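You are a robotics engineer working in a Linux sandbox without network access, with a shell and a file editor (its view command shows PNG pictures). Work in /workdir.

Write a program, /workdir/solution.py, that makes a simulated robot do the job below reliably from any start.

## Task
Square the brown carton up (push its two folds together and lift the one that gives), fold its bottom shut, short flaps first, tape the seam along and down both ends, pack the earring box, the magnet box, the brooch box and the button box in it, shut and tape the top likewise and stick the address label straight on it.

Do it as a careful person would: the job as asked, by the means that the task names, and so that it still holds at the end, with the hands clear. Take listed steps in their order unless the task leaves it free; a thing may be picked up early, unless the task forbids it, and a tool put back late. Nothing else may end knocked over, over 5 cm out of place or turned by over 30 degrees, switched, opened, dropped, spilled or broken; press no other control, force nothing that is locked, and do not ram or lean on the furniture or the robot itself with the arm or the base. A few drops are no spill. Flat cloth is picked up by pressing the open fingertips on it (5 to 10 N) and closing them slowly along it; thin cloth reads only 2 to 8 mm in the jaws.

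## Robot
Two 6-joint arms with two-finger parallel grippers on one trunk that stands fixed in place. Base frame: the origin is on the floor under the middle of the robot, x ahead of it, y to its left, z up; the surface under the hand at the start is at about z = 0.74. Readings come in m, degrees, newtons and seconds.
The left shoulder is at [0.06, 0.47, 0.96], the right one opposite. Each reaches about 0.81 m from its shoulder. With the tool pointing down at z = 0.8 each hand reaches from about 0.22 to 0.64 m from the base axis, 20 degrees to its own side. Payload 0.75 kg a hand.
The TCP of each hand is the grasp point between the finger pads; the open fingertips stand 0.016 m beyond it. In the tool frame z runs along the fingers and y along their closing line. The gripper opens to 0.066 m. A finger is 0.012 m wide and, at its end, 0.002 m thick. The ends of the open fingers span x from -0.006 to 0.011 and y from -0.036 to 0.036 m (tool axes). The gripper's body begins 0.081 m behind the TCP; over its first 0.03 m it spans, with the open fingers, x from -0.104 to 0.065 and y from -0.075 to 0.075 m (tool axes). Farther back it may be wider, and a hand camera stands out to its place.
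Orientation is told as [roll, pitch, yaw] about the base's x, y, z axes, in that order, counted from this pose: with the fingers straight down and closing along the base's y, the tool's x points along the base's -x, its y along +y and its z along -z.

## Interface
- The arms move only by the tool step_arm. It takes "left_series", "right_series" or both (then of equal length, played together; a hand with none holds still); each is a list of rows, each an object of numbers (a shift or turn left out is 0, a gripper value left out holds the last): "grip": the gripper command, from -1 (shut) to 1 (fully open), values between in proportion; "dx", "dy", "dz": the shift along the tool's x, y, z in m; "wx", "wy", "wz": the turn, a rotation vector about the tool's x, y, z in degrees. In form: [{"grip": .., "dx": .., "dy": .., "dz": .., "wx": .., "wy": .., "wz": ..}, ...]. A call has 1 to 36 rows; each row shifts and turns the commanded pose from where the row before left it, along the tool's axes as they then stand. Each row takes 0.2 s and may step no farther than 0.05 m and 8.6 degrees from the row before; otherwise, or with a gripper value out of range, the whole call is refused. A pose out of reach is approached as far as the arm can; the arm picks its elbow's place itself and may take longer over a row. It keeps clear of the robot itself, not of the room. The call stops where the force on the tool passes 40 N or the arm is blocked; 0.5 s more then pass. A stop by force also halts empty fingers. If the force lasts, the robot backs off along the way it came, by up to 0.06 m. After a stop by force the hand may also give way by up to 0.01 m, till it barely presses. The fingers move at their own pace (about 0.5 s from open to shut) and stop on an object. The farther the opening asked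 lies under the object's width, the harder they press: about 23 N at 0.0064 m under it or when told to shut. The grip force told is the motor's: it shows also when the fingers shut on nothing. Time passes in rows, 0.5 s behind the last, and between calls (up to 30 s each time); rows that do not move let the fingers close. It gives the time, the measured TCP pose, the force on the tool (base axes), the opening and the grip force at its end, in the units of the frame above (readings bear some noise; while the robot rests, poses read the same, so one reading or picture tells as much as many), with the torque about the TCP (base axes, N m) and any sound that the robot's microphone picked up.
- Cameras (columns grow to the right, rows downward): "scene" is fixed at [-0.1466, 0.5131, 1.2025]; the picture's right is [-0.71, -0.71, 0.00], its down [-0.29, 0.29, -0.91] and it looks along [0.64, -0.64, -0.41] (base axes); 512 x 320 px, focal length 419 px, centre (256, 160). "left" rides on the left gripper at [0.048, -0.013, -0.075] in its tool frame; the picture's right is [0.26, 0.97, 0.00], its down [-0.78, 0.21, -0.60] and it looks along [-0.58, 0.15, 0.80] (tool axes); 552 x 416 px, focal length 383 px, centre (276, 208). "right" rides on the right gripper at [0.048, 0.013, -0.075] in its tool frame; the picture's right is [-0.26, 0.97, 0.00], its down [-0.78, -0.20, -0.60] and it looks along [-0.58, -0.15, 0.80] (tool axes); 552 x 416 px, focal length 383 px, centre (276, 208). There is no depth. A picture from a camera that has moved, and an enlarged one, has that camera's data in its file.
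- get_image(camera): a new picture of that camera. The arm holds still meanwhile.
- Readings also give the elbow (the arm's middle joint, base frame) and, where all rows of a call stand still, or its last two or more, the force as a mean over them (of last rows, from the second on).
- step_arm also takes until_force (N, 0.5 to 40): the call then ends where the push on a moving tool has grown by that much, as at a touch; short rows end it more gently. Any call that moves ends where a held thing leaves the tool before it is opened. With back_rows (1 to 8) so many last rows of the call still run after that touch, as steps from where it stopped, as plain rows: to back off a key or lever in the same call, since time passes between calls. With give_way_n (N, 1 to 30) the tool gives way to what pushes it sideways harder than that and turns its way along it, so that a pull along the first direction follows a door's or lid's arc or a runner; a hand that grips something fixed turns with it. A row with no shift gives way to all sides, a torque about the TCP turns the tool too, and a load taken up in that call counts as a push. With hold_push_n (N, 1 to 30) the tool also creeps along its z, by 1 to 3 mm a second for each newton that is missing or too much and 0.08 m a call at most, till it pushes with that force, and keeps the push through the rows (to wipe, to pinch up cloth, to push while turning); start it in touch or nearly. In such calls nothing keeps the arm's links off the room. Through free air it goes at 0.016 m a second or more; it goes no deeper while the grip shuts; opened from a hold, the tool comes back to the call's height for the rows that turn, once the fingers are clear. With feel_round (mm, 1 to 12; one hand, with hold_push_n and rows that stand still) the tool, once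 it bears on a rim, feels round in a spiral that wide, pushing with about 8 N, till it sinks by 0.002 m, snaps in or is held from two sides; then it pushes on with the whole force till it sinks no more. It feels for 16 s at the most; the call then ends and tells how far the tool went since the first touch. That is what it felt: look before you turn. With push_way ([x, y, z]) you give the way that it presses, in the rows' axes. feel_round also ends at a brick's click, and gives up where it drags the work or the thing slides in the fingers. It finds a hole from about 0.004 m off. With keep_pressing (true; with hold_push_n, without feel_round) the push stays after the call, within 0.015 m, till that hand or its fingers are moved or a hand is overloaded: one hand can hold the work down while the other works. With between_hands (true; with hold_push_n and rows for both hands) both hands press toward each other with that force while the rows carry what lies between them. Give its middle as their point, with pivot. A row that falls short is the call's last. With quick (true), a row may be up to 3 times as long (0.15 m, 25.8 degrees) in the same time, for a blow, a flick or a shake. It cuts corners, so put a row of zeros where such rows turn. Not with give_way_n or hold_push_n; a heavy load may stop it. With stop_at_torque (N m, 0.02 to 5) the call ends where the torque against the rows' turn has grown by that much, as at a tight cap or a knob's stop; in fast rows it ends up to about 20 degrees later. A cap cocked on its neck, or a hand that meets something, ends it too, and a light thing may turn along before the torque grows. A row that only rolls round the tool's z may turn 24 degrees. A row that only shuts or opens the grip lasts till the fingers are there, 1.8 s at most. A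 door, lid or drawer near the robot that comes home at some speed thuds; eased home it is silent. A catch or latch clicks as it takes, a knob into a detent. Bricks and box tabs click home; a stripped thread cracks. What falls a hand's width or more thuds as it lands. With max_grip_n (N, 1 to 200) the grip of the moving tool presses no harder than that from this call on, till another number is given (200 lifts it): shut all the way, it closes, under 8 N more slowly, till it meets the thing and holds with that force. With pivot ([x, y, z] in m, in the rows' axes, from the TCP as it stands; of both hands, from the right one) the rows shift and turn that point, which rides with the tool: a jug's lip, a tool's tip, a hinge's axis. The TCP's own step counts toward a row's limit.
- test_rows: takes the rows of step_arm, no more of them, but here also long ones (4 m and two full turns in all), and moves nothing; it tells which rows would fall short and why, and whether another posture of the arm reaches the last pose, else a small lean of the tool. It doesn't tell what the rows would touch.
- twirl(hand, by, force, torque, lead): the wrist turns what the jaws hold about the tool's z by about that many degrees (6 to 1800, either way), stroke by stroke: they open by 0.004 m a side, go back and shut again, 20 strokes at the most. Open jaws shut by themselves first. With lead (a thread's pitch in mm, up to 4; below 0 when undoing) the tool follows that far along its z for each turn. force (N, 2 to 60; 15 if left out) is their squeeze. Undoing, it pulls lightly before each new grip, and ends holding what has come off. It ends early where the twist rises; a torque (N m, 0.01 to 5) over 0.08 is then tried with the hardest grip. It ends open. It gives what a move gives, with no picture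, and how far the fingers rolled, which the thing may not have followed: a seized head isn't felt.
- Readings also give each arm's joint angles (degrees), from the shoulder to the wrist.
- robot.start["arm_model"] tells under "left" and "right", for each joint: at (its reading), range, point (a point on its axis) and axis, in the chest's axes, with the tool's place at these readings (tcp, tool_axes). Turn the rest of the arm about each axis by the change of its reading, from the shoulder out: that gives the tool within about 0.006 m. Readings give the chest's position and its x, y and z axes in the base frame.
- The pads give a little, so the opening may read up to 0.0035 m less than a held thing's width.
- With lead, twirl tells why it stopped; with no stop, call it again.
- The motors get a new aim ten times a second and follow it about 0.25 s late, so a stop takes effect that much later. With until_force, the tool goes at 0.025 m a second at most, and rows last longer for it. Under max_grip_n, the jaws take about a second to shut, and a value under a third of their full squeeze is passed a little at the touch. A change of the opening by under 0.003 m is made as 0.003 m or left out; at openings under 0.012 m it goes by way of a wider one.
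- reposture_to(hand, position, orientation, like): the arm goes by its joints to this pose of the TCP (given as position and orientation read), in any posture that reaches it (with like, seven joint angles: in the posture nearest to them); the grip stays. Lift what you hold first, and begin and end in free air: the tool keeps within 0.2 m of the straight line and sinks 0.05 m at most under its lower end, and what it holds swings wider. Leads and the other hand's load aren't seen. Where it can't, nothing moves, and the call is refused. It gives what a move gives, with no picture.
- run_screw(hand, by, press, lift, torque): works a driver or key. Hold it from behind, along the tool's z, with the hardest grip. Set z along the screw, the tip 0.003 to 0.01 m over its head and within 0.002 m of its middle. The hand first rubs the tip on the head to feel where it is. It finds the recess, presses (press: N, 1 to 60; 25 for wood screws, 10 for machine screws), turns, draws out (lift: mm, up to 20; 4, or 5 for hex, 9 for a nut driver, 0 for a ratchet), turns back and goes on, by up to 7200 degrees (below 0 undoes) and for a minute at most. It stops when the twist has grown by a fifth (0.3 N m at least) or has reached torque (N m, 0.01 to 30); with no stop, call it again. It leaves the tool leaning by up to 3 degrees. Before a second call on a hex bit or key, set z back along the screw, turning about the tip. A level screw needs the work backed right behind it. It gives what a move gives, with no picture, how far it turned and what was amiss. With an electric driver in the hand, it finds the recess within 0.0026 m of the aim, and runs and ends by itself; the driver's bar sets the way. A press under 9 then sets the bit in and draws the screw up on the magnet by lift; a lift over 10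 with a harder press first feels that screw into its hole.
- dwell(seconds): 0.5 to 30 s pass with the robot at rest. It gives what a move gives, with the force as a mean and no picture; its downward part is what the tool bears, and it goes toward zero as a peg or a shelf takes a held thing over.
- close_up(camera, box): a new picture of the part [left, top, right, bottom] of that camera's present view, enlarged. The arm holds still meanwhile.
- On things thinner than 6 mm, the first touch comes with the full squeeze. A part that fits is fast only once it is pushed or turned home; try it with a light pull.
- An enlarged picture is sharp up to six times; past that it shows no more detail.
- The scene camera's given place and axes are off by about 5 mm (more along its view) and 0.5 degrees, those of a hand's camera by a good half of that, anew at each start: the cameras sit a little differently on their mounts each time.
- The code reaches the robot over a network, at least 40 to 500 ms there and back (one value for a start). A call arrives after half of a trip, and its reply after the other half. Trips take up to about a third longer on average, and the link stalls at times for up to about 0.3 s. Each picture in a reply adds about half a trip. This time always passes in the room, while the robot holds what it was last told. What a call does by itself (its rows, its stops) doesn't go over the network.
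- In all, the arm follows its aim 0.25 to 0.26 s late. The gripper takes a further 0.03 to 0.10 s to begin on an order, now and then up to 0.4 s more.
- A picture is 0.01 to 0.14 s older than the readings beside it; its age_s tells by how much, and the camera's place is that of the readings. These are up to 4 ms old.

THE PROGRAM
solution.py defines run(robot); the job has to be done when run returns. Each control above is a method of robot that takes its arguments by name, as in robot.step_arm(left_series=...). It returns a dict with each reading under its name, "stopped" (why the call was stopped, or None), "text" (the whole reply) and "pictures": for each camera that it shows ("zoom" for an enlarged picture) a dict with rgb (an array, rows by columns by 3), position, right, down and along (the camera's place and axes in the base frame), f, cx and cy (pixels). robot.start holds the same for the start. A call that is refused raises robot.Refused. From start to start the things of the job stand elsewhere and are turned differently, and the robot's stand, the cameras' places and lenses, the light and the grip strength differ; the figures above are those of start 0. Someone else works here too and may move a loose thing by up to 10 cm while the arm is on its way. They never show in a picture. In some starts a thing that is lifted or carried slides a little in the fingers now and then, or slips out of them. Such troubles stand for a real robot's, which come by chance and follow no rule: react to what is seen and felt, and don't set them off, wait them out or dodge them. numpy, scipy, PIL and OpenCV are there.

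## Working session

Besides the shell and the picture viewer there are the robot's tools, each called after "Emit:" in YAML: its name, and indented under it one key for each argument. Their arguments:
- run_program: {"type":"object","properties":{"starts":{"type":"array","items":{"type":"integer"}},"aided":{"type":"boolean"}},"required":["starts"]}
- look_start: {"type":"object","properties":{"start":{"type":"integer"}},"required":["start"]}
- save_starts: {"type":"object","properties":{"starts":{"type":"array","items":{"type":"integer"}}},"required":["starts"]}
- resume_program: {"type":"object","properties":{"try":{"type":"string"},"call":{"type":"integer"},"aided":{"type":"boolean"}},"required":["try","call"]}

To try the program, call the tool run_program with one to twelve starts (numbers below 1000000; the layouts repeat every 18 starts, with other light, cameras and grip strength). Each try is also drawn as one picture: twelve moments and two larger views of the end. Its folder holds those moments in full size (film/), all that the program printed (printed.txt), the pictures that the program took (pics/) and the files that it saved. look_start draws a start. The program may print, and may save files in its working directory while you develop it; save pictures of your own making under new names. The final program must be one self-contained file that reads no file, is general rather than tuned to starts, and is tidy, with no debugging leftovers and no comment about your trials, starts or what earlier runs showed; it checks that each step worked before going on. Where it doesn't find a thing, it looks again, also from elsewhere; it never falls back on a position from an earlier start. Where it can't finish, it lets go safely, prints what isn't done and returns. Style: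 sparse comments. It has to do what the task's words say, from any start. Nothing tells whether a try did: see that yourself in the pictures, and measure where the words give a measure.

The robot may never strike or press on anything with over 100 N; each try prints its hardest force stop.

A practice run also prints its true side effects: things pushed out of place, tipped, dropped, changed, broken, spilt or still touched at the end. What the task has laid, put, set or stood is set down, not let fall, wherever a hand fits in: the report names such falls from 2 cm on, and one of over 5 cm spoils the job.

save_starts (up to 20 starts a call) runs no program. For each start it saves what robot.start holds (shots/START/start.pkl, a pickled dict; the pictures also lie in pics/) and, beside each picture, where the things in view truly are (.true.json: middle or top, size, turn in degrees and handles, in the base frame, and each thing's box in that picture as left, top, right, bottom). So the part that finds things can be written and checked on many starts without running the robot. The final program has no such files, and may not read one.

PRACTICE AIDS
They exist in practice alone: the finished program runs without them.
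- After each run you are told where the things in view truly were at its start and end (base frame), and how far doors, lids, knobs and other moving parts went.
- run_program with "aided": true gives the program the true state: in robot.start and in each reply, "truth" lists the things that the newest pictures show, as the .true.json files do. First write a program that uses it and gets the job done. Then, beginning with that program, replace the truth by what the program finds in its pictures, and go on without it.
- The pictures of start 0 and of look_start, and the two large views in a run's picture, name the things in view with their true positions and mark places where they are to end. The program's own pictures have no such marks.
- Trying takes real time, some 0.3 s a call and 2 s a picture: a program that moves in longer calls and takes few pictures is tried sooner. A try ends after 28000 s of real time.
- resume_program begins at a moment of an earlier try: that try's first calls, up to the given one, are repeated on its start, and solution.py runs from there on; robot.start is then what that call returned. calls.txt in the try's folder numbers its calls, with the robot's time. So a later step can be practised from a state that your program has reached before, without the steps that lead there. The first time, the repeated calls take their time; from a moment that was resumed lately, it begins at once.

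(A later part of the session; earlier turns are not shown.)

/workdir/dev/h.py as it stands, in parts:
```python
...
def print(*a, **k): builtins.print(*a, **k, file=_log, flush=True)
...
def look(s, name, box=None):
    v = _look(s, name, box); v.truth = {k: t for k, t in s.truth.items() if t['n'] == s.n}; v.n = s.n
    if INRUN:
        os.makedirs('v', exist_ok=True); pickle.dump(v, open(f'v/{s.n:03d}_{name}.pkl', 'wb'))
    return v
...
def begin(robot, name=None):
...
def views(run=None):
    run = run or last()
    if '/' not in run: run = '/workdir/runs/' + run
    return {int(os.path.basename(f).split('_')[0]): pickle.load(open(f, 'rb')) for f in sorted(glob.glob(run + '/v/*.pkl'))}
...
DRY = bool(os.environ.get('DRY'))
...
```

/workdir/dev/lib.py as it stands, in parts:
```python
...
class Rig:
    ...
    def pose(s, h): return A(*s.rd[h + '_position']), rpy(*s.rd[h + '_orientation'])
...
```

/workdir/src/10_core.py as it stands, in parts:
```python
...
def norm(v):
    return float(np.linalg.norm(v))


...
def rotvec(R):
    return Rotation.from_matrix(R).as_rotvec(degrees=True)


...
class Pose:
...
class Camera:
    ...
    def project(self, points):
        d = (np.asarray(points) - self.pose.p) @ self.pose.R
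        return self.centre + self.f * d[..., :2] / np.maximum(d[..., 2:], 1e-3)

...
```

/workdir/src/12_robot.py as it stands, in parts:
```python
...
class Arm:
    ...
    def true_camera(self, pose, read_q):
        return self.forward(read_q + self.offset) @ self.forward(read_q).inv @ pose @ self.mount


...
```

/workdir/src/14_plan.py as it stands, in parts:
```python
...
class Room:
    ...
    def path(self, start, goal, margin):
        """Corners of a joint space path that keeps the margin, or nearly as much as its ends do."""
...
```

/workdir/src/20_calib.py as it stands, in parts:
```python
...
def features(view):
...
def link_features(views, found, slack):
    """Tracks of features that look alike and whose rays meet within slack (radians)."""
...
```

View /workdir/runs/063_start0/film.png

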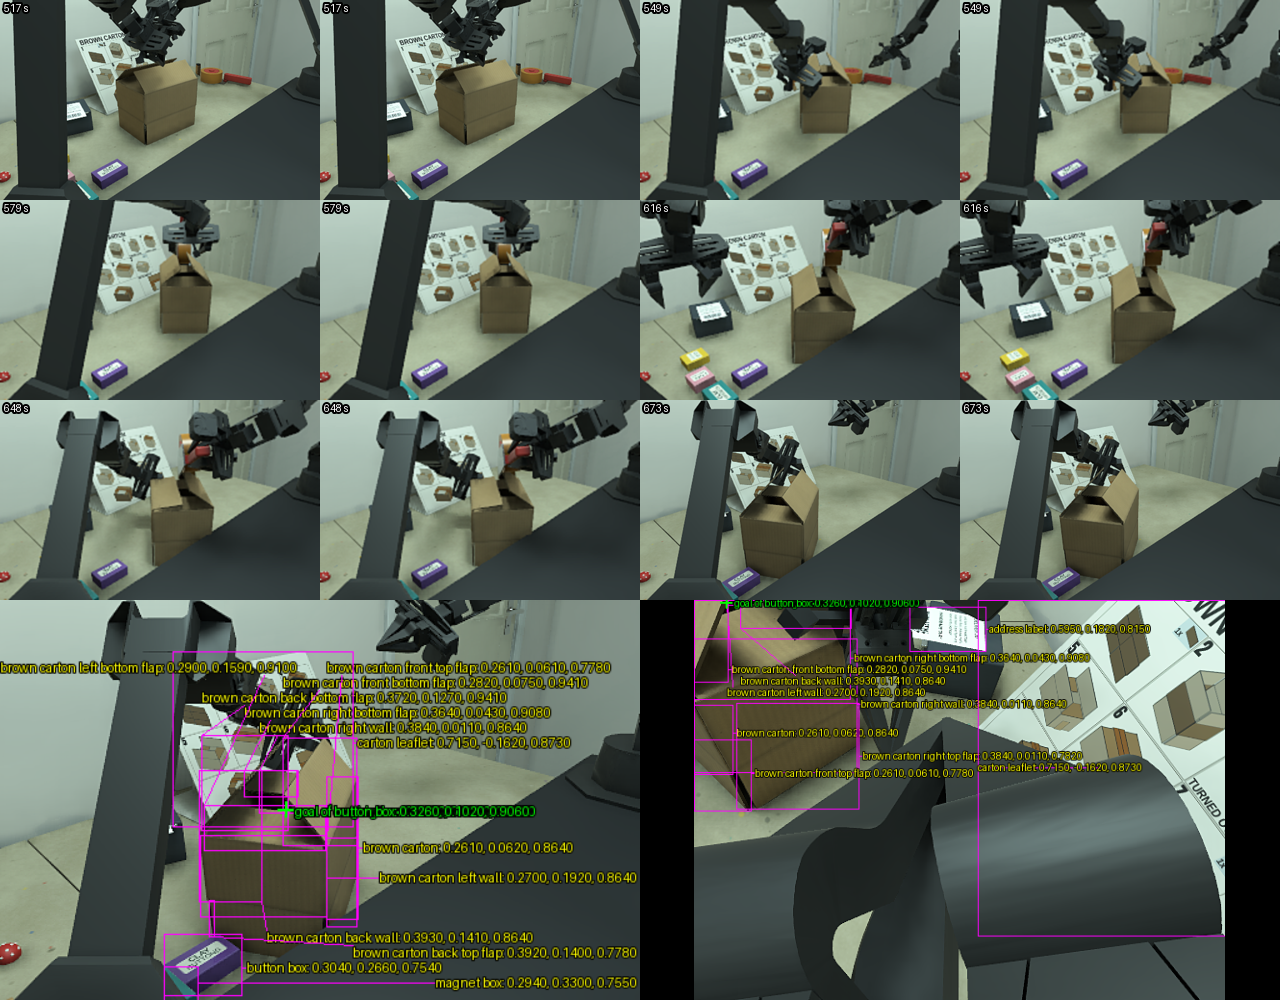

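```bash
cd /workdir && cat >> dev/t.py <<'E'
def gun_state(g, tag=''):
    if DRY: return
    n = g.n + 1; g.look('right'); t = g.truth['red tape gun']; T = g.right.now; M = T @ GUN_GRIP.inv
    c, h = M.inv @ vec(*t['centre']), M.inv @ vec(*t['handles'][0]); d = c - h
    print(f"   gun {tag} #{g.n} {'OLD' if t['n'] < n else ''} centre in model {np.round(c * 1000)} droop {np.degrees(np.arctan2(-d[2], d[0])):.1f} inplane {np.degrees(np.arctan2(d[1], d[0])) - 10.2:.1f} gap {g.right.gap} t {g.reading['clock']}")
E
dev/go shut_0 "
g.bring(0,[(0,0.4,-0.135,-42)]); mark(g,'station_0'); g.take_gun(); gun_state(g,'up'); mark(g,'gun_0'); home=g.right.q.copy()
for k in range(3):
    way=lambda: {'right':[g.roller_at(*s) for s in sum(g.tape_stops(),[])]}
    g.enter(way,[(0,)],'tape',None,['table','carton'],{'carton':g.carton.folded(0,90)}); gun_state(g,'there')
    g.call('dwell',seconds=10); gun_state(g,'later')
    g.travel('right',home); gun_state(g,'back')
"; dev/dry
```

```text
#266 move the carton: [(0.4, -0.135, -42), (cage, 1, 32, 30, 180)] {'l': (10, 18), 'r': (42, 45)} 0.1s
#274 pick the tape gun up: [0] {'r': (16, 6)} 0.0s
#276 r n=21 end [ -26   15  131  -83  -23 -125] margin 42 at [ -26   15  131  -83  -23 -125] jump 6 q5min 1 <<<
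#280 tape: [] {'r': (30, 22)} 0.0s
#282 r n=33 end [ 23   7  91  15  47 -34] margin 43 at [ -26   10  131  -97  -23 -110] jump 4 q5min 1 <<<
#284 r n=33 end [ -26   10  131  -97  -23 -110] margin 43 at [ -26   10  131  -97  -23 -110] jump 4 q5min 1 <<<
#284 tape: [] {'r': (30, 22)} 0.0s
#285 r n=33 end [ 23   7  91  15  47 -34] margin 43 at [ -26   10  131  -97  -23 -110] jump 4 q5min 1 <<<
#287 r n=33 end [ -26   10  131  -97  -23 -110] margin 43 at [ -26   10  131  -97  -23 -110] jump 4 q5min 1 <<<
#287 tape: [] {'r': (30, 22)} 0.0s
#288 r n=33 end [ 23   7  91  15  47 -34] margin 43 at [ -26   10  131  -97  -23 -110] jump 4 q5min 1 <<<
#290 r n=33 end [ -26   10  131  -97  -23 -110] margin 43 at [ -26   10  131  -97  -23 -110] jump 4 q5min 1 <<<
dry ok
```

Emit:
resume_program:
  try: "059_start0"
  call: 266
  aided: true

```text
start 0: the program ran to its end; ended at 646 s after 44 calls; force stops 0; side effects: order gun is still touched; order gun does not stay where it was left; picture: runs/064_start0/film.png
truly, at the start (base frame, m): brown carton middle [0.439, -0.115, 0.742], turned -90.0 degrees; earring box middle [0.343, 0.064, 0.753], turned 35.0 degrees; brown carton inside top [0.397, -0.115, 0.818], turned -90.0 degrees; magnet box middle [0.44, 0.181, 0.755], turned -123.0 degrees; brooch box middle [0.465, 0.057, 0.752], turned 2.0 degrees; button box middle [0.318, 0.231, 0.754], turned -91.0 degrees; address label middle [0.595, 0.182, 0.815], turned -108.0 degrees; brown carton back bottom flap middle [0.353, -0.265, 0.751], turned to 0.0 degrees (shut 90.0, open 0.0); brown carton front bottom flap middle [0.353, -0.115, 0.742], turned to 0.0 degrees (shut 90.0, open 0.0); brown carton left bottom flap middle [0.357, -0.085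, 0.748], turned to 0.0 degrees (shut 90.0, open 0.0); brown carton back wall middle [0.439, -0.265, 0.751], turned to 178.0 degrees (shut 90.0, open 0.0); brown carton left wall middle [0.439, -0.085, 0.748], turned to 2.0 degrees (shut 90.0, open 0.0); brown carton right bottom flap middle [0.357, -0.295, 0.744], turned to -0.0 degrees (shut 90.0, open 0.0); brown carton back top flap middle [0.525, -0.265, 0.751], turned to 0.0 degrees (shut 90.0, open 0.0); brown carton front top flap middle [0.526, -0.115, 0.742], turned to 0.0 degrees (shut 90.0, open 0.0); brown carton left top flap middle [0.522, -0.085, 0.748], turned to 0.0 degrees (shut 90.0, open 0.0)
truly, at the end (base frame, m): brown carton middle [0.337, -0.19, 0.864], turned -44.0 degrees; earring box middle [0.388, 0.329, 0.753], turned 90.0 degrees; brown carton inside top [0.391, -0.136, 0.906], turned -44.0 degrees; magnet box middle [0.295, 0.327, 0.755], turned -1.0 degrees; brooch box middle [0.478, 0.302, 0.752], turned 178.0 degrees; button box middle [0.318, 0.231, 0.754], turned -91.0 degrees; address label middle [0.595, 0.182, 0.815], turned -108.0 degrees; red tape gun middle [0.515, -0.556, 0.859], turned 9.0 degrees; toadstool cap middle [0.51, 0.425, 0.749], turned 90.0 degrees; brown carton right wall middle [0.468, -0.211, 0.864], turned to 89.1 degrees (shut 90.0, open 0.0); brown carton right bottom flap middle [0.441, -0.184, 0.908], turned to 90.7 degrees (shut 90.0, open 0.0); brown carton front top flap middle [0.338, -0.19, 0.778], turned to 1.2 degrees (shut 90.0, open 0.0); brown carton front bottom flap middle [0.357, -0.17, 0.937], turned to 49.2 degrees (shut 90.0, open 0.0); label feeder middle [0.62, 0.174, 0.777], turned -108.0 degrees
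truly, parts that move: brown carton back bottom flap turns from 90 (shut) to 0 (open) degrees: 0 at the start, 0 to 51.6 on the way, 51.5 at the end; brown carton front bottom flap turns from 90 (shut) to 0 (open) degrees: 0 at the start, 0 to 49.7 on the way, 49.2 at the end; brown carton left bottom flap turns from 90 (shut) to 0 (open) degrees: 0 at the start, 0 to 88.1 on the way, 87.6 at the end; brown carton back wall turns from 90 (shut) to 0 (open) degrees: 178 at the start, 88.7 to 178 on the way, 90.9 at the end; brown carton left wall turns from 90 (shut) to 0 (open) degrees: 2 at the start, 2 to 91.3 on the way, 89.1 at the end; brown carton right bottom flap turns from 90 (shut) to 0 (open) degrees: -0 at the start, -0 to 90.8 on the way, 90.7 at the end; brown carton back top flap turns from 90 (shut) to 0 (open) degrees: 0 at the start, 0 to 0.2 on the way, 0.2 at the end; brown carton front top flap turns from 90 (shut) to 0 (open) degrees: 0 at the start, 0 to 1.2 on the way, 1.2 at the end
```

```bash
cd /workdir && cat $(dev/L)/log.txt | cut -c1-250; tail -5 $(dev/L)/printed.txt
```

```text
#266 move the carton: [(0.4, -0.135, -42), (cage, 1, 32, 30, 180)] {'l': (10, 18), 'r': (42, 45)} 0.1s
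   #273 carton [ 0.421 -0.044  0.864] yaw -96.4 roll -0 ang [89 50 91 52 88  1  0  0  0] moved 5
   #281 carton [ 0.391 -0.136  0.864] yaw -44.4 roll 0 ang [89 49 91 52 88  1  0  0  0] moved 12
MARK station_0 call 281 064_start0
#281 pick the tape gun up: [0] {'r': (16, 6)} 0.0s
   #286 gun [ 0.51  -0.553  0.769] yaw 10.0 moved 0
   gun up #291  centre in model [-1. -5.  1.] droop -1.3 inplane -0.2 gap 0.0218 t 560.6
MARK gun_0 call 291 064_start0
#291 tape: [] {'r': (27, 19)} 0.0s
   gun there #294  centre in model [11. -2. 12.] droop -1.5 inplane 0.6 gap 0.0218 t 572.4
   gun later #296  centre in model [12. -3. 12.] droop -1.7 inplane -0.0 gap 0.0218 t 583.6
   gun back #298  centre in model [-1. -5. -1.] droop -1.4 inplane -0.3 gap 0.0218 t 591.5
#298 tape: [] {'r': (27, 19)} 0.0s
   gun there #300  centre in model [10. -4. 12.] droop -1.5 inplane 0.1 gap 0.0218 t 599.6
   gun later #302  centre in model [11. -3. 12.] droop -1.2 inplane -0.0 gap 0.0218 t 610.7
   gun back #304  centre in model [-1. -5. -1.] droop -1.2 inplane -0.4 gap 0.0218 t 618.6
#304 tape: [] {'r': (27, 19)} 0.0s
   gun there #306  centre in model [11. -3. 12.] droop -1.4 inplane -0.2 gap 0.0218 t 626.6
   gun later #308  centre in model [11. -2. 12.] droop -1.2 inplane 0.7 gap 0.0218 t 637.8
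   gun back #310  centre in model [-1. -6. -0.] droop -1.3 inplane -0.9 gap 0.0218 t 645.8
```

```bash
cd /workdir && cat >> dev/t.py <<'E'
def landmarks(g, run):
    V = list(views(run).values())[:23]
    for v in V: v.pose = g.scene.pose if v.name == 'scene' else g.arms[v.name].true_camera(v.told, v.read_q)
    F = [features(v) for v in V]; P, S = link_features(V, F, 0.005); D = []; W = []
    for i, p, u, w in S:
        f = F[int(i)]; k = np.abs(f[0] - (u, w)).sum(1).argmin()
        if norm(V[int(i)].project(P[int(p)]) - (u, w)) < 1.5: D.append(f[1][k]); W.append(P[int(p)])
    return np.array(W), np.array(D)
def locate(v, L):
    px, d = features(v); W, D = L
    cost = 2 - 2 * d @ D.T; cost[np.linalg.norm(px[:, None] - v.project(W)[None], axis=2) > 60] = 9
    k = cost.argmin(1); ok = cost.min(1) < 0.25; A, B = W[k[ok]], px[ok]; p0 = v.pose
    K = np.array([[v.f, 0, v.centre[0]], [0, v.f, v.centre[1]], [0, 0, 1]])
    if ok.sum() < 8: return None
    good, r, t, inl = cv2.solvePnPRansac(A, B, K, None, reprojectionError=1.5, iterationsCount=3000)
    if not good: return None
    inl = inl[:, 0]; r, t = cv2.solvePnPRefineLM(A[inl], B[inl], K, None, r, t)
    return Pose(t[:, 0], cv2.Rodrigues(r)[0]).inv, len(inl)
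E
cat > tmp/a.py <<'E'
import sys; sys.path.insert(0,'/workdir/dev')
from t import *
g=begin(None,'gun_0'); L=landmarks(g,'045_start0'); print(len(L[0]))
for run in ('064_start0','063_start0'):
  for n,v in views(run).items():
    if v.name!='right': continue
    r=locate(v,L)
    if r: builtins.print(n,r[1],'shift',np.round((r[0].p-v.pose.p)*1000,1),'rot',np.round(rotvec(r[0].R@v.pose.R.T),1),np.round(v.read_q))
    else: builtins.print(n,None)
builtins.print(g.right.offset)
E
python3 tmp/a.py
```

```text
3529
273 None
281 5 shift [-141.   349.2 -229.4] rot [-131.4  -61.2    6.7] [ 13.  24.  93.  31.  79. -92.]
286 None
291 None
294 10 shift [-4.   1.3 -1.5] rot [ 0.  -0.5 -0.2] [ 22.   4.  95.  13.  48. -32.]
296 13 shift [-0.4 -1.8 -3.9] rot [ 0.3 -0.6  0.3] [ 23.   4.  94.  13.  48. -32.]
298 None
300 9 shift [ 2.8 -0.7 -6.7] rot [ 0.6 -0.2  0.3] [ 22.   4.  95.  14.  48. -32.]
302 11 shift [-3.6 -3.2 -8.6] rot [ 0.5 -1.5  0.4] [ 22.   4.  94.  14.  48. -32.]
304 None
306 9 shift [-7.7 -1.3 -7.1] rot [ 0.2 -1.6  0.1] [ 23.   5.  94.  13.  48. -32.]
308 9 shift [-8.  -1.2 -9.4] rot [ 0.4 -1.8 -0.1] [ 23.   4.  94.  13.  48. -31.]
310 None
273 None
280 None
285 None
295 13 shift [-7.4 -0.8 -7.6] rot [ 0.2 -1.7  0. ] [ 22.   4.  95.  14.  48. -33.]
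348 49 shift [ 0.  -8.1 -9.2] rot [ 0.2 -0.8  0.7] [ 94.  -2.  92. -40.  82.  45.]
[ 0.8143  0.1955 -0.4262 -0.1139 -2.5063  1.3095]
```

```bash
cd /workdir; ls; wc -l src/* dev/*
```

```text
ck
dev
pics
runs
shots
solution.py
src
start0
tmp
    177 src/10_core.py
    288 src/12_robot.py
    136 src/13_things.py
    161 src/14_plan.py
    157 src/20_calib.py
      4 src/30_see.py
    263 src/40_job.py
    142 src/42_square.py
    116 src/45_tape.py
     13 src/48_label.py
     29 src/49_work.py
      3 dev/L
      0 dev/__pycache__
     20 dev/all
     71 dev/ba0.py
     45 dev/ba1.py
     25 dev/base0.py
      4 dev/build.py
     57 dev/design.py
      3 dev/dry
     12 dev/go
    178 dev/h.py
      9 dev/lag
    136 dev/lib.py
     17 dev/mont.py
     19 dev/ov.py
     17 dev/plot.py
      8 dev/su
      9 dev/sv
    108 dev/t.py
     31 dev/tcal.py
     17 dev/top.py
     64 dev/x.py
   2339 total
```

```bash
cd /workdir; cat src/10_core.py src/12_robot.py
```

```text
"""Erects a flat carton, tapes its bottom, packs four boxes, tapes its top and labels it."""
import copy
from itertools import product

import cv2
import numpy as np
from scipy import ndimage, sparse
from scipy.optimize import least_squares
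from scipy.sparse.linalg import spsolve
from scipy.spatial.transform import Rotation

X, Y, Z = np.eye(3)
TABLE = 0.74
HANDS = ('left', 'right')
DOWN = np.diag([-1.0, 1.0, -1.0])
CUBE = np.array(list(product((-1, 1), repeat=3)))


class Trouble(Exception):
    pass


def vec(*v):
    return np.array(v, float)


def unit(v):
    return np.asarray(v, float) / np.linalg.norm(v)


def norm(v):
    return float(np.linalg.norm(v))


def wrap(deg, period=360.0):
    return (deg + period / 2) % period - period / 2


def turn(rv):
    """Rotation matrix of a rotation vector in degrees."""
    return cv2.Rodrigues(np.radians(np.asarray(rv, float)))[0]


def spin(axis, degrees):
    """Rotation matrices about a coordinate axis, for one angle or many."""
    a, i, j = np.radians(degrees), (axis + 1) % 3, (axis + 2) % 3
    R = np.zeros(np.shape(a) + (3, 3))
    R[..., axis, axis] = 1
    R[..., i, i] = R[..., j, j] = np.cos(a)
    R[..., j, i] = np.sin(a)
    R[..., i, j] = -R[..., j, i]
    return R


def rotvec(R):
    return Rotation.from_matrix(R).as_rotvec(degrees=True)


def rpy(roll, pitch, yaw):
    return turn(Z * yaw) @ turn(Y * pitch) @ turn(X * roll) @ DOWN


def heading(v):
    return float(np.degrees(np.arctan2(v[1], v[0])))


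def axes(z, y):
    """Tool axes with the fingers along z, closing along y."""
    z = unit(z)
    y = unit(np.asarray(y, float) - z * np.dot(y, z))
    return np.stack([np.cross(y, z), y, z], 1)


class Pose:
    def __init__(self, p, R=None):
        self.p = np.array(p, float)
        self.R = np.eye(3) if R is None else np.array(R, float)

    def __matmul__(self, other):
        if isinstance(other, Pose):
            return Pose(self.p + self.R @ other.p, self.R @ other.R)
        return np.asarray(other) @ self.R.T + self.p

    def __add__(self, shift):
        return Pose(self.p + shift, self.R)

    def __sub__(self, shift):
        return Pose(self.p - shift, self.R)

    @property
    def inv(self):
        return Pose(-self.R.T @ self.p, self.R.T)

    def about(self, point, rv):
        R = turn(rv)
        return Pose(point + R @ (self.p - point), R @ self.R)

    def toward(self, other, share):
        return Pose(self.p + (other.p - self.p) * share, self.R @ turn(rotvec(self.R.T @ other.R) * share))

    def apart(self, other):
        return norm(other.p - self.p), norm(rotvec(self.R.T @ other.R))


class Block:
    """A cuboid between two corners of a frame: obstacle, occluder and part of a model."""

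    def __init__(self, frame, low, high):
        low, high = np.minimum(low, high), np.maximum(low, high)
        self.pose, self.half = frame @ Pose((low + high) / 2), (high - low) / 2

    def points(self, spacing):
        ticks = [np.linspace(-h, h, int(2 * h / spacing) + 2) if 2 * h > spacing / 3 else [0.0] for h in self.half]
        return self.pose @ np.stack(np.meshgrid(*ticks), -1).reshape(-1, 3)

    def spheres(self):
        """Rows of centre and radius that roughly fill the block."""
        radius = max(self.half.min(), 0.012)
        ticks = [np.linspace(radius - h, h - radius, int(h / radius) + 1) if h > radius else [0.0] for h in self.half]
        centres = self.pose @ np.stack(np.meshgrid(*ticks), -1).reshape(-1, 3)
        return np.c_[centres, np.full(len(centres), radius * 1.15)]


class Solid:
    def __init__(self, blocks):
        self.p = np.array([b.pose.p for b in blocks]).reshape(-1, 1, 3)
        self.R = np.array([b.pose.R for b in blocks]).reshape(-1, 3, 3)
        self.half = np.array([b.half for b in blocks]).reshape(-1, 1, 3)

    def distance(self, points):
        d = np.abs((points - self.p) @ self.R) - self.half
        return (np.linalg.norm(np.maximum(d, 0), axis=2) + np.minimum(d.max(2), 0)).min(0, initial=9.0)

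    def depth(self, eye, rays):
        """How many of its lengths each ray runs before it meets the solid."""
        start, step = (eye - self.p) @ self.R, rays @ self.R + 1e-12
        a, b = (-self.half - start) / step, (self.half - start) / step
        enter, leave = np.minimum(a, b).max(2), np.maximum(a, b).min(2)
        return np.where((enter <= leave) & (enter > 0), enter, np.inf).min(0, initial=np.inf)


class Camera:
    """A picture and the place it was taken from."""

    def __init__(self, picture):
        self.rgb = np.ascontiguousarray(picture['rgb'])
        R = np.stack([picture[k] for k in ('right', 'down', 'along')], 1)
        self.pose = Pose(picture['position'], Rotation.from_matrix(R).as_matrix())
        self.f = float(picture['f'])
        self.centre = vec(picture['cx'], picture['cy']) - 0.5
        self.size = vec(self.rgb.shape[1], self.rgb.shape[0])
        self.clear = np.ones(self.rgb.shape[:2], bool)

    def project(self, points):
        d = (np.asarray(points) - self.pose.p) @ self.pose.R
        return self.centre + self.f * d[..., :2] / np.maximum(d[..., 2:], 1e-3)

    def rays(self, pixels):
        d = (np.asarray(pixels, float) - self.centre) / self.f
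        return np.concatenate([d, np.ones_like(d[..., :1])], -1) @ self.pose.R.T

    def hide(self, points):
        """Masks the hull of points that belong to the robot."""
        near = points[(points - self.pose.p) @ self.pose.R[:, 2] > 0.008]
        if len(near) > 2:
            hull = cv2.convexHull(np.clip(self.project(near), -2e4, 2e4).astype(np.int32))
            self.clear &= cv2.fillConvexPoly(np.zeros(self.clear.shape, np.uint8), hull, 1) == 0

    def sample(self, image, pixels):
        flat = np.clip(pixels, -9, 9999).astype(np.float32).reshape(-1, 2)
        rows = np.resize(flat, (len(flat) // 4096 + 1, min(max(len(flat), 1), 4096), 2))
        values = cv2.remap(image, rows, None, cv2.INTER_LINEAR).reshape((-1,) + image.shape[2:])
        return values[:len(flat)].reshape(pixels.shape[:-1] + image.shape[2:])

    def hit(self, pixels, level, normal=Z):
        r = self.rays(pixels)
        return self.pose.p + r * ((level - self.pose.p @ normal) / (r @ normal))[..., None]


# ---------------------------------------------------------------- the robot

class Arm:
    """Kinematics and shape of one arm, its calibration and the state of its command."""
    UPPER, FORE, HAND, CRANK = 0.3059, 0.3, 0.2, 11.31
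    LOW = vec(-170, -100, 6, -170, -101, -171)
    HIGH = vec(170, 67, 174, 170, 122, 171)
    FRICTION, BINDING = vec(0.14, 0.38, 0.38, 0.14, 0.18, 0.19), vec(0, 1.05, 0, 0, 0, 0)
    SAG = vec(0, 2.05, 0.8, 7.0, 2.5, 0)
    GIVE = vec(0.3, 0.23, 0.23, 0.6, 0.4, 3.0)
    SWEEP = np.radians([0.6, 0.6, 0.45, 0.25, 0.3, 0.15])
    FINGER = np.array([[0.003, 0.002, 0.010, 0.007], [0.002, 0.005, -0.005, 0.011],
                       [-0.001, 0.009, -0.025, 0.016], [-0.005, 0.013, -0.05, 0.022]])
    PALM = np.array([[x, y, -0.081, 0.014] for x in (-0.019, 0.009) for y in np.linspace(-0.064, 0.064, 6)]
                    + [[-0.082, 0, -0.115, 0.031], [-0.045, 0, -0.135, 0.022]])

    def __init__(self, name, model):
        self.name = name
        self.side = 1 if name == 'left' else -1
        self.shoulder = vec(*model['point'][1]) + vec(0, 0, 0.96)
        self.signs = vec(-self.side, 1, 1, -self.side, 1, -self.side)
        self.offset = np.zeros(6)
        self.mount = Pose(np.zeros(3))
        self.bias = np.zeros(6)
        self.drift = np.zeros(6)
        self.command = self.goal = self.q = self.read = self.read_q = self.force = None
        self.gap = 0.066
        self.load, self.held = None, np.zeros((0, 4))
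        self.weight, self.centre_of_mass = 0.0, np.zeros(3)

    def chain(self, q):
        """Tool pose, joint axes and a point on each axis, for one posture or many."""
        q = np.transpose(q)
        R = spin(2, q[0])
        elbow = self.shoulder + self.UPPER * (R @ spin(1, q[1] + self.CRANK))[..., 2]
        fore = R @ spin(1, q[1] + q[2] - 90)
        wrist = elbow + self.FORE * fore[..., 0]
        rolled = fore @ spin(0, q[3])
        bent = rolled @ spin(1, q[4])
        tool = bent @ spin(0, q[5]) @ spin(1, 90)
        base = self.shoulder + 0 * elbow
        directions = np.array([R[..., 2], R[..., 1], R[..., 1], fore[..., 0], rolled[..., 1], bent[..., 0]])
        return Pose(wrist + self.HAND * tool[..., 2], tool), directions, np.array([base, base, elbow, wrist, wrist, wrist])

    def forward(self, q):
        return self.chain(q)[0]

    def inverse(self, pose, near):
        w = pose.p - self.HAND * pose.R[:, 2] - self.shoulder
        a, b = self.UPPER, self.FORE
        d = np.clip(norm(w), 0.05, a + b - 1e-6)
        lift = np.degrees(np.arctan2(w[2], np.hypot(w[0], w[1])) + np.arccos((a * a + d * d - b * b) / (2 * a * d)))
        slope = lift - 180 + np.degrees(np.arccos((a * a + b * b - d * d) / (2 * a * b)))
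        q = vec(heading(w), 90 - lift - self.CRANK, lift + self.CRANK - slope, 0, 0, 0)
        M = spin(1, slope) @ spin(2, -q[0]) @ pose.R @ spin(1, -90)
        wrist = np.degrees([np.arctan2(M[1, 0], -M[2, 0]), np.arccos(np.clip(M[0, 0], -1, 1)), np.arctan2(M[0, 1], M[0, 2])])
        options = [near[3:] + wrap(v - near[3:]) for v in (wrist, vec(wrist[0] + 180, -wrist[1], wrist[2] + 180))]
        q[3:] = min(options, key=lambda v: norm(v - near[3:]))
        return q

    def postures(self, pose):
        q = self.inverse(pose, vec(0, 0, 0, 0, 90, 0))
        return [np.r_[q[:3], wrap(w)] for w in (q[3:], vec(q[3] + 180, -q[4], q[5] + 180))]

    def track(self, poses, q, step=0.025, twist=8.0):
        """Joint angles along straight lines through the poses, beginning at q."""
        qs = [q]
        for a, b in zip(poses, poses[1:]):
            shift, angle = a.apart(b)
            n = int(max(shift / step, angle / twist)) + 1
            for k in range(1, n + 1):
                qs.append(self.inverse(a.toward(b, k / n), qs[-1]))
        return np.array(qs)

    def margin(self, q):
        """Degrees left before a joint limit or the stretched elbow."""
        q = np.atleast_2d(q)
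        r = q - self.offset
        return float(min((r - self.LOW).min(), (self.HIGH - r).min(), q[:, 2].min() - self.CRANK - 12))

    def bend(self, q):
        """Degrees from the straight wrist, near which rows can't be followed."""
        return np.abs(q[..., 4] - self.offset[4])

    def hand(self, gap=None):
        """Rows of centre and radius in the tool's frame: 17 for wrist and palm, then the fingers and what they hold."""
        finger = self.FINGER + [0, (self.gap if gap is None else gap) / 2, 0, 0]
        return np.vstack([[[0, 0, -0.16, 0.034], [0, 0, -0.122, 0.034], [0.049, -0.013 * self.side, -0.088, 0.021]],
                          self.PALM, finger, finger * [1, -1, 1, 1], self.held])

    def body(self, q, gap=None):
        """Centres and radii of spheres that cover the arm: 10 for the links, then the hand."""
        (tool, _, joints), hand = self.chain(q), self.hand(gap)
        centres = np.concatenate([np.linspace(joints[1], joints[2], 7, axis=-2)[..., 3:, :],
                                  np.linspace(joints[2], joints[3], 7, axis=-2)[..., 1:, :],
                                  tool.p[..., None, :] + hand[:, :3] @ np.swapaxes(tool.R, -1, -2)], -2)
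        return centres, np.r_[[0.042] * 4, [0.036] * 6, hand[:, 3]]

    def uprightness(self, qs):
        """How far the top of the held thing points up, from -1 to 1."""
        return self.forward(qs).R[:, 2] @ self.load[1].pose.R[:, 2] if self.load else np.ones(len(qs))

    def hulls(self, q):
        """Convex pieces of the arm, for masking pictures."""
        tool = self.forward(q)
        for s in (1, -1):
            yield tool @ np.array([[x, s * (self.gap / 2 + y), 0.0175 - d] for d in np.linspace(0, 0.09, 19)
                                   for x in (-0.0045 - 0.42 * d, 0.0105 + 0.17 * d) for y in (-0.0012, 0.004 + 0.42 * d)])
        ball = Rotation.create_group('O').apply(unit([1, 2, 3])) * 1.3
        centres, radii = self.body(q)
        for group in (np.s_[:4], np.s_[3:10], np.s_[9:12], np.s_[13:25], np.s_[25:27], np.s_[11:13]):
            yield (centres[group, None] + radii[group, None, None] * ball).reshape(-1, 3)

    def bearing(self, pose, force, at=None):
        """The aim with which the soft joints, standing at pose, push with that force."""
        q = self.inverse(pose, self.q)
        tool, directions, points = self.chain(q)
        torque = (directions * np.cross((pose.p if at is None else at) - points, force)).sum(1)
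        return pose @ tool.inv @ self.forward(q + self.GIVE * torque)

    def motor_aim(self, q, drift):
        """The pose to command so that the sagging, sticking joints arrive at q."""
        tool, directions, points = self.chain(q)
        lever = lambda j, p: np.cross(p - points[j], -Z) @ directions[j]
        hand = tool.p - 0.11 * tool.R[:, 2]
        load = vec(0, 0.4 * lever(1, points[2]) + 0.6 * lever(1, points[3]), 0.4 * lever(2, points[3]), 0, 0, 0)
        load += [0.7 * lever(j, hand) for j in range(6)]
        carried = self.weight * vec(*[lever(j, tool @ self.centre_of_mass) for j in range(6)])
        friction = self.FRICTION + self.BINDING * np.abs(load + 0.11 * carried)
        return self.forward(q - self.offset - self.SAG * load - self.GIVE * carried + friction * drift + self.bias)

    def take(self, reading):
        self.read = Pose(reading[self.name + '_position'], rpy(*reading[self.name + '_orientation']))
        near = np.delete(reading[self.name + '_joint angles'], 2) * self.signs
        self.read_q = self.inverse(self.read, near)
        self.gap = reading[self.name + '_finger_gap']
        self.force = vec(*reading[self.name + '_force'])

    @property
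    def now(self):
        return self.forward(self.read_q + self.offset)

    def rebase(self):
        self.q = self.read_q + self.offset
        self.goal = self.forward(self.q)

    def true_camera(self, pose, read_q):
        return self.forward(read_q + self.offset) @ self.forward(read_q).inv @ pose @ self.mount


class Rig:
    """Both arms and the cameras, in calibrated coordinates."""

    def __init__(self, robot):
        self.robot = robot
        self.arms = {h: Arm(h, robot.start['arm_model'][h]) for h in HANDS}
        self.left, self.right = self.arms['left'], self.arms['right']
        self.scene = Camera(robot.start['pictures']['scene'])
        self.take(robot.start)
        for arm in self.arms.values():
            arm.rebase()
            arm.command = arm.read

    def take(self, reading):
        self.reading = reading
        for arm in self.arms.values():
            arm.take(reading)

    def call(self, name, **arguments):
        reply = getattr(self.robot, name)(**arguments)
        if 'left_position' in reply:
            self.take(reply)
        return reply

    def look(self, name, box=None):
        if box is None:
            view = Camera(self.call('get_image', camera=name)['pictures'][name])
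        else:
            view = Camera(self.call('close_up', camera=name, box=[int(b) for b in box])['pictures']['zoom'])
        view.name, view.told = name, view.pose
        if name == 'scene':
            view.pose = self.scene.pose
        else:
            arm = self.arms[name]
            view.read_q = arm.read_q
            view.pose = arm.true_camera(view.told, view.read_q)
        for arm in self.arms.values():
            for k, hull in enumerate(arm.hulls(arm.read_q + arm.offset)):
                if k < 2 or arm.name != name:
                    view.hide(hull)
        return view

    def reposture(self, hand, q):
        """Goes by the joints, which also pins the commanded pose down."""
        arm = self.arms[hand]
        arm.drift = np.sign(q - arm.q)
        aim = arm.motor_aim(q, arm.drift)
        angles = Rotation.from_matrix(aim.R @ DOWN).as_euler('xyz', degrees=True)
        self.call('reposture_to', hand=hand, position=aim.p.tolist(), orientation=angles.tolist(),
                  like=np.insert((q - arm.offset) * arm.signs, 2, 0).tolist())
        arm.command, arm.q, arm.goal = aim, q.copy(), arm.forward(q)

    def move(self, left=None, right=None, step=0.03, twist=7.0, **options):
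        """Straight lines through the given poses."""
        ways = {h: w if isinstance(w, list) else [w] for h, w in zip(HANDS, (left, right)) if w is not None}
        tracks = {h: [] for h in ways}
        at = {h: self.arms[h].goal for h in ways}
        q = {h: self.arms[h].q for h in ways}
        for leg in zip(*ways.values()):
            spans = np.array([at[h].apart(to) for h, to in zip(ways, leg)]).max(0)
            n = max(1, int(np.ceil(max(spans[0] / step, spans[1] / twist) - 1e-6)))
            for h, to in zip(ways, leg):
                for k in range(1, n + 1):
                    q[h] = self.arms[h].inverse(at[h].toward(to, k / n), q[h])
                    tracks[h].append(q[h])
                at[h] = to
        self.play(tracks, **options)

    def swing(self, left=None, right=None, pace=6.5, **options):
        """Straight lines in joint space to the given joint angles."""
        ends = {h: q for h, q in zip(HANDS, (left, right)) if q is not None}
        n = max(1, int(np.ceil(max(np.abs(q - self.arms[h].q).max() for h, q in ends.items()) / pace)))
        self.play({h: list(np.linspace(self.arms[h].q, q, n + 1)[1:]) for h, q in ends.items()}, **options)

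    def play(self, tracks, grip=None, rest=0, **options):
        grips = grip if isinstance(grip, dict) else {h: grip for h in tracks}
        steps = {}
        for h, track in tracks.items():
            arm = self.arms[h]
            q, drift, steps[h] = arm.q, arm.drift, []
            for to in track + track[-1:] * rest:
                if arm.margin(to) < min(-2.0, arm.margin(q) - 0.01):
                    raise Trouble(f'a place is out of reach of the {h} arm')
                drift = np.clip(drift + (to - q) / 0.12, -1, 1)
                steps[h].append((to, drift, arm.motor_aim(to, drift)))
                q = to
        rows = {h: [] for h in tracks}
        last = {h: self.arms[h].command for h in tracks}
        for group in zip(*steps.values()):
            spans = np.array([last[h].apart(s[2]) for h, s in zip(tracks, group)]).max(0)
            n = max(1, int(np.ceil(max(spans[0] / 0.048, spans[1] / 8.4))))
            for h, (q, drift, aim) in zip(tracks, group):
                rows[h] += [(q, drift, last[h].toward(aim, k / n)) for k in range(1, n + 1)]
                last[h] = aim
        for first in range(0, len(next(iter(rows.values()))), 36):
            series = {}
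            for h in tracks:
                arm, series[h + '_series'] = self.arms[h], []
                for q, drift, aim in rows[h][first:first + 36]:
                    d = arm.command.inv @ aim
                    row = dict(zip(('dx', 'dy', 'dz', 'wx', 'wy', 'wz'), np.r_[d.p, rotvec(d.R)].tolist()))
                    if grips.get(h) is not None:
                        row['grip'] = float(grips[h])
                    series[h + '_series'].append(row)
                    arm.command, arm.q, arm.drift = aim, q, drift
                arm.goal = arm.forward(arm.q)
            reply = self.call('step_arm', **series, **options)
            short = 'out of reach' in reply['text']
            if short or reply['stopped']:
                for h in tracks:
                    arm = self.arms[h]
                    arm.command = arm.read
                    arm.rebase()
                    if short:
                        self.reposture(h, arm.q)
                raise Trouble('a move stopped short: ' + (reply['stopped'] or 'out of reach'))

    def grip(self, hand, gap, rest=1, **options):
        value = np.clip(gap / 0.033 - 1, -1, 1)
        self.play({hand: [self.arms[hand].q]}, grip=value, rest=rest, **options)
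        return self.arms[hand].gap

    def settle(self, *hands, within=0.0015, tries=3):
        """Takes up what the joints still lack of the goal; for free air."""
        for _ in range(tries):
            late = [h for h in hands if self.arms[h].now.apart(self.arms[h].goal)[0] > within
                    or self.arms[h].now.apart(self.arms[h].goal)[1] > within * 500]
            if not late:
                break
            for h in late:
                arm = self.arms[h]
                error = np.clip(arm.q - arm.read_q - arm.offset, -2, 2)
                back = (error * arm.drift < 0) & (np.abs(error) > 0.15)
                arm.bias = np.clip(arm.bias + np.where(error * arm.drift > 0, 0.9, 0.6 * back) * error, -3, 3)
                arm.drift = np.where(back | (error * arm.drift > 0), np.sign(error), arm.drift)
            self.play({h: [self.arms[h].q] for h in late})
```

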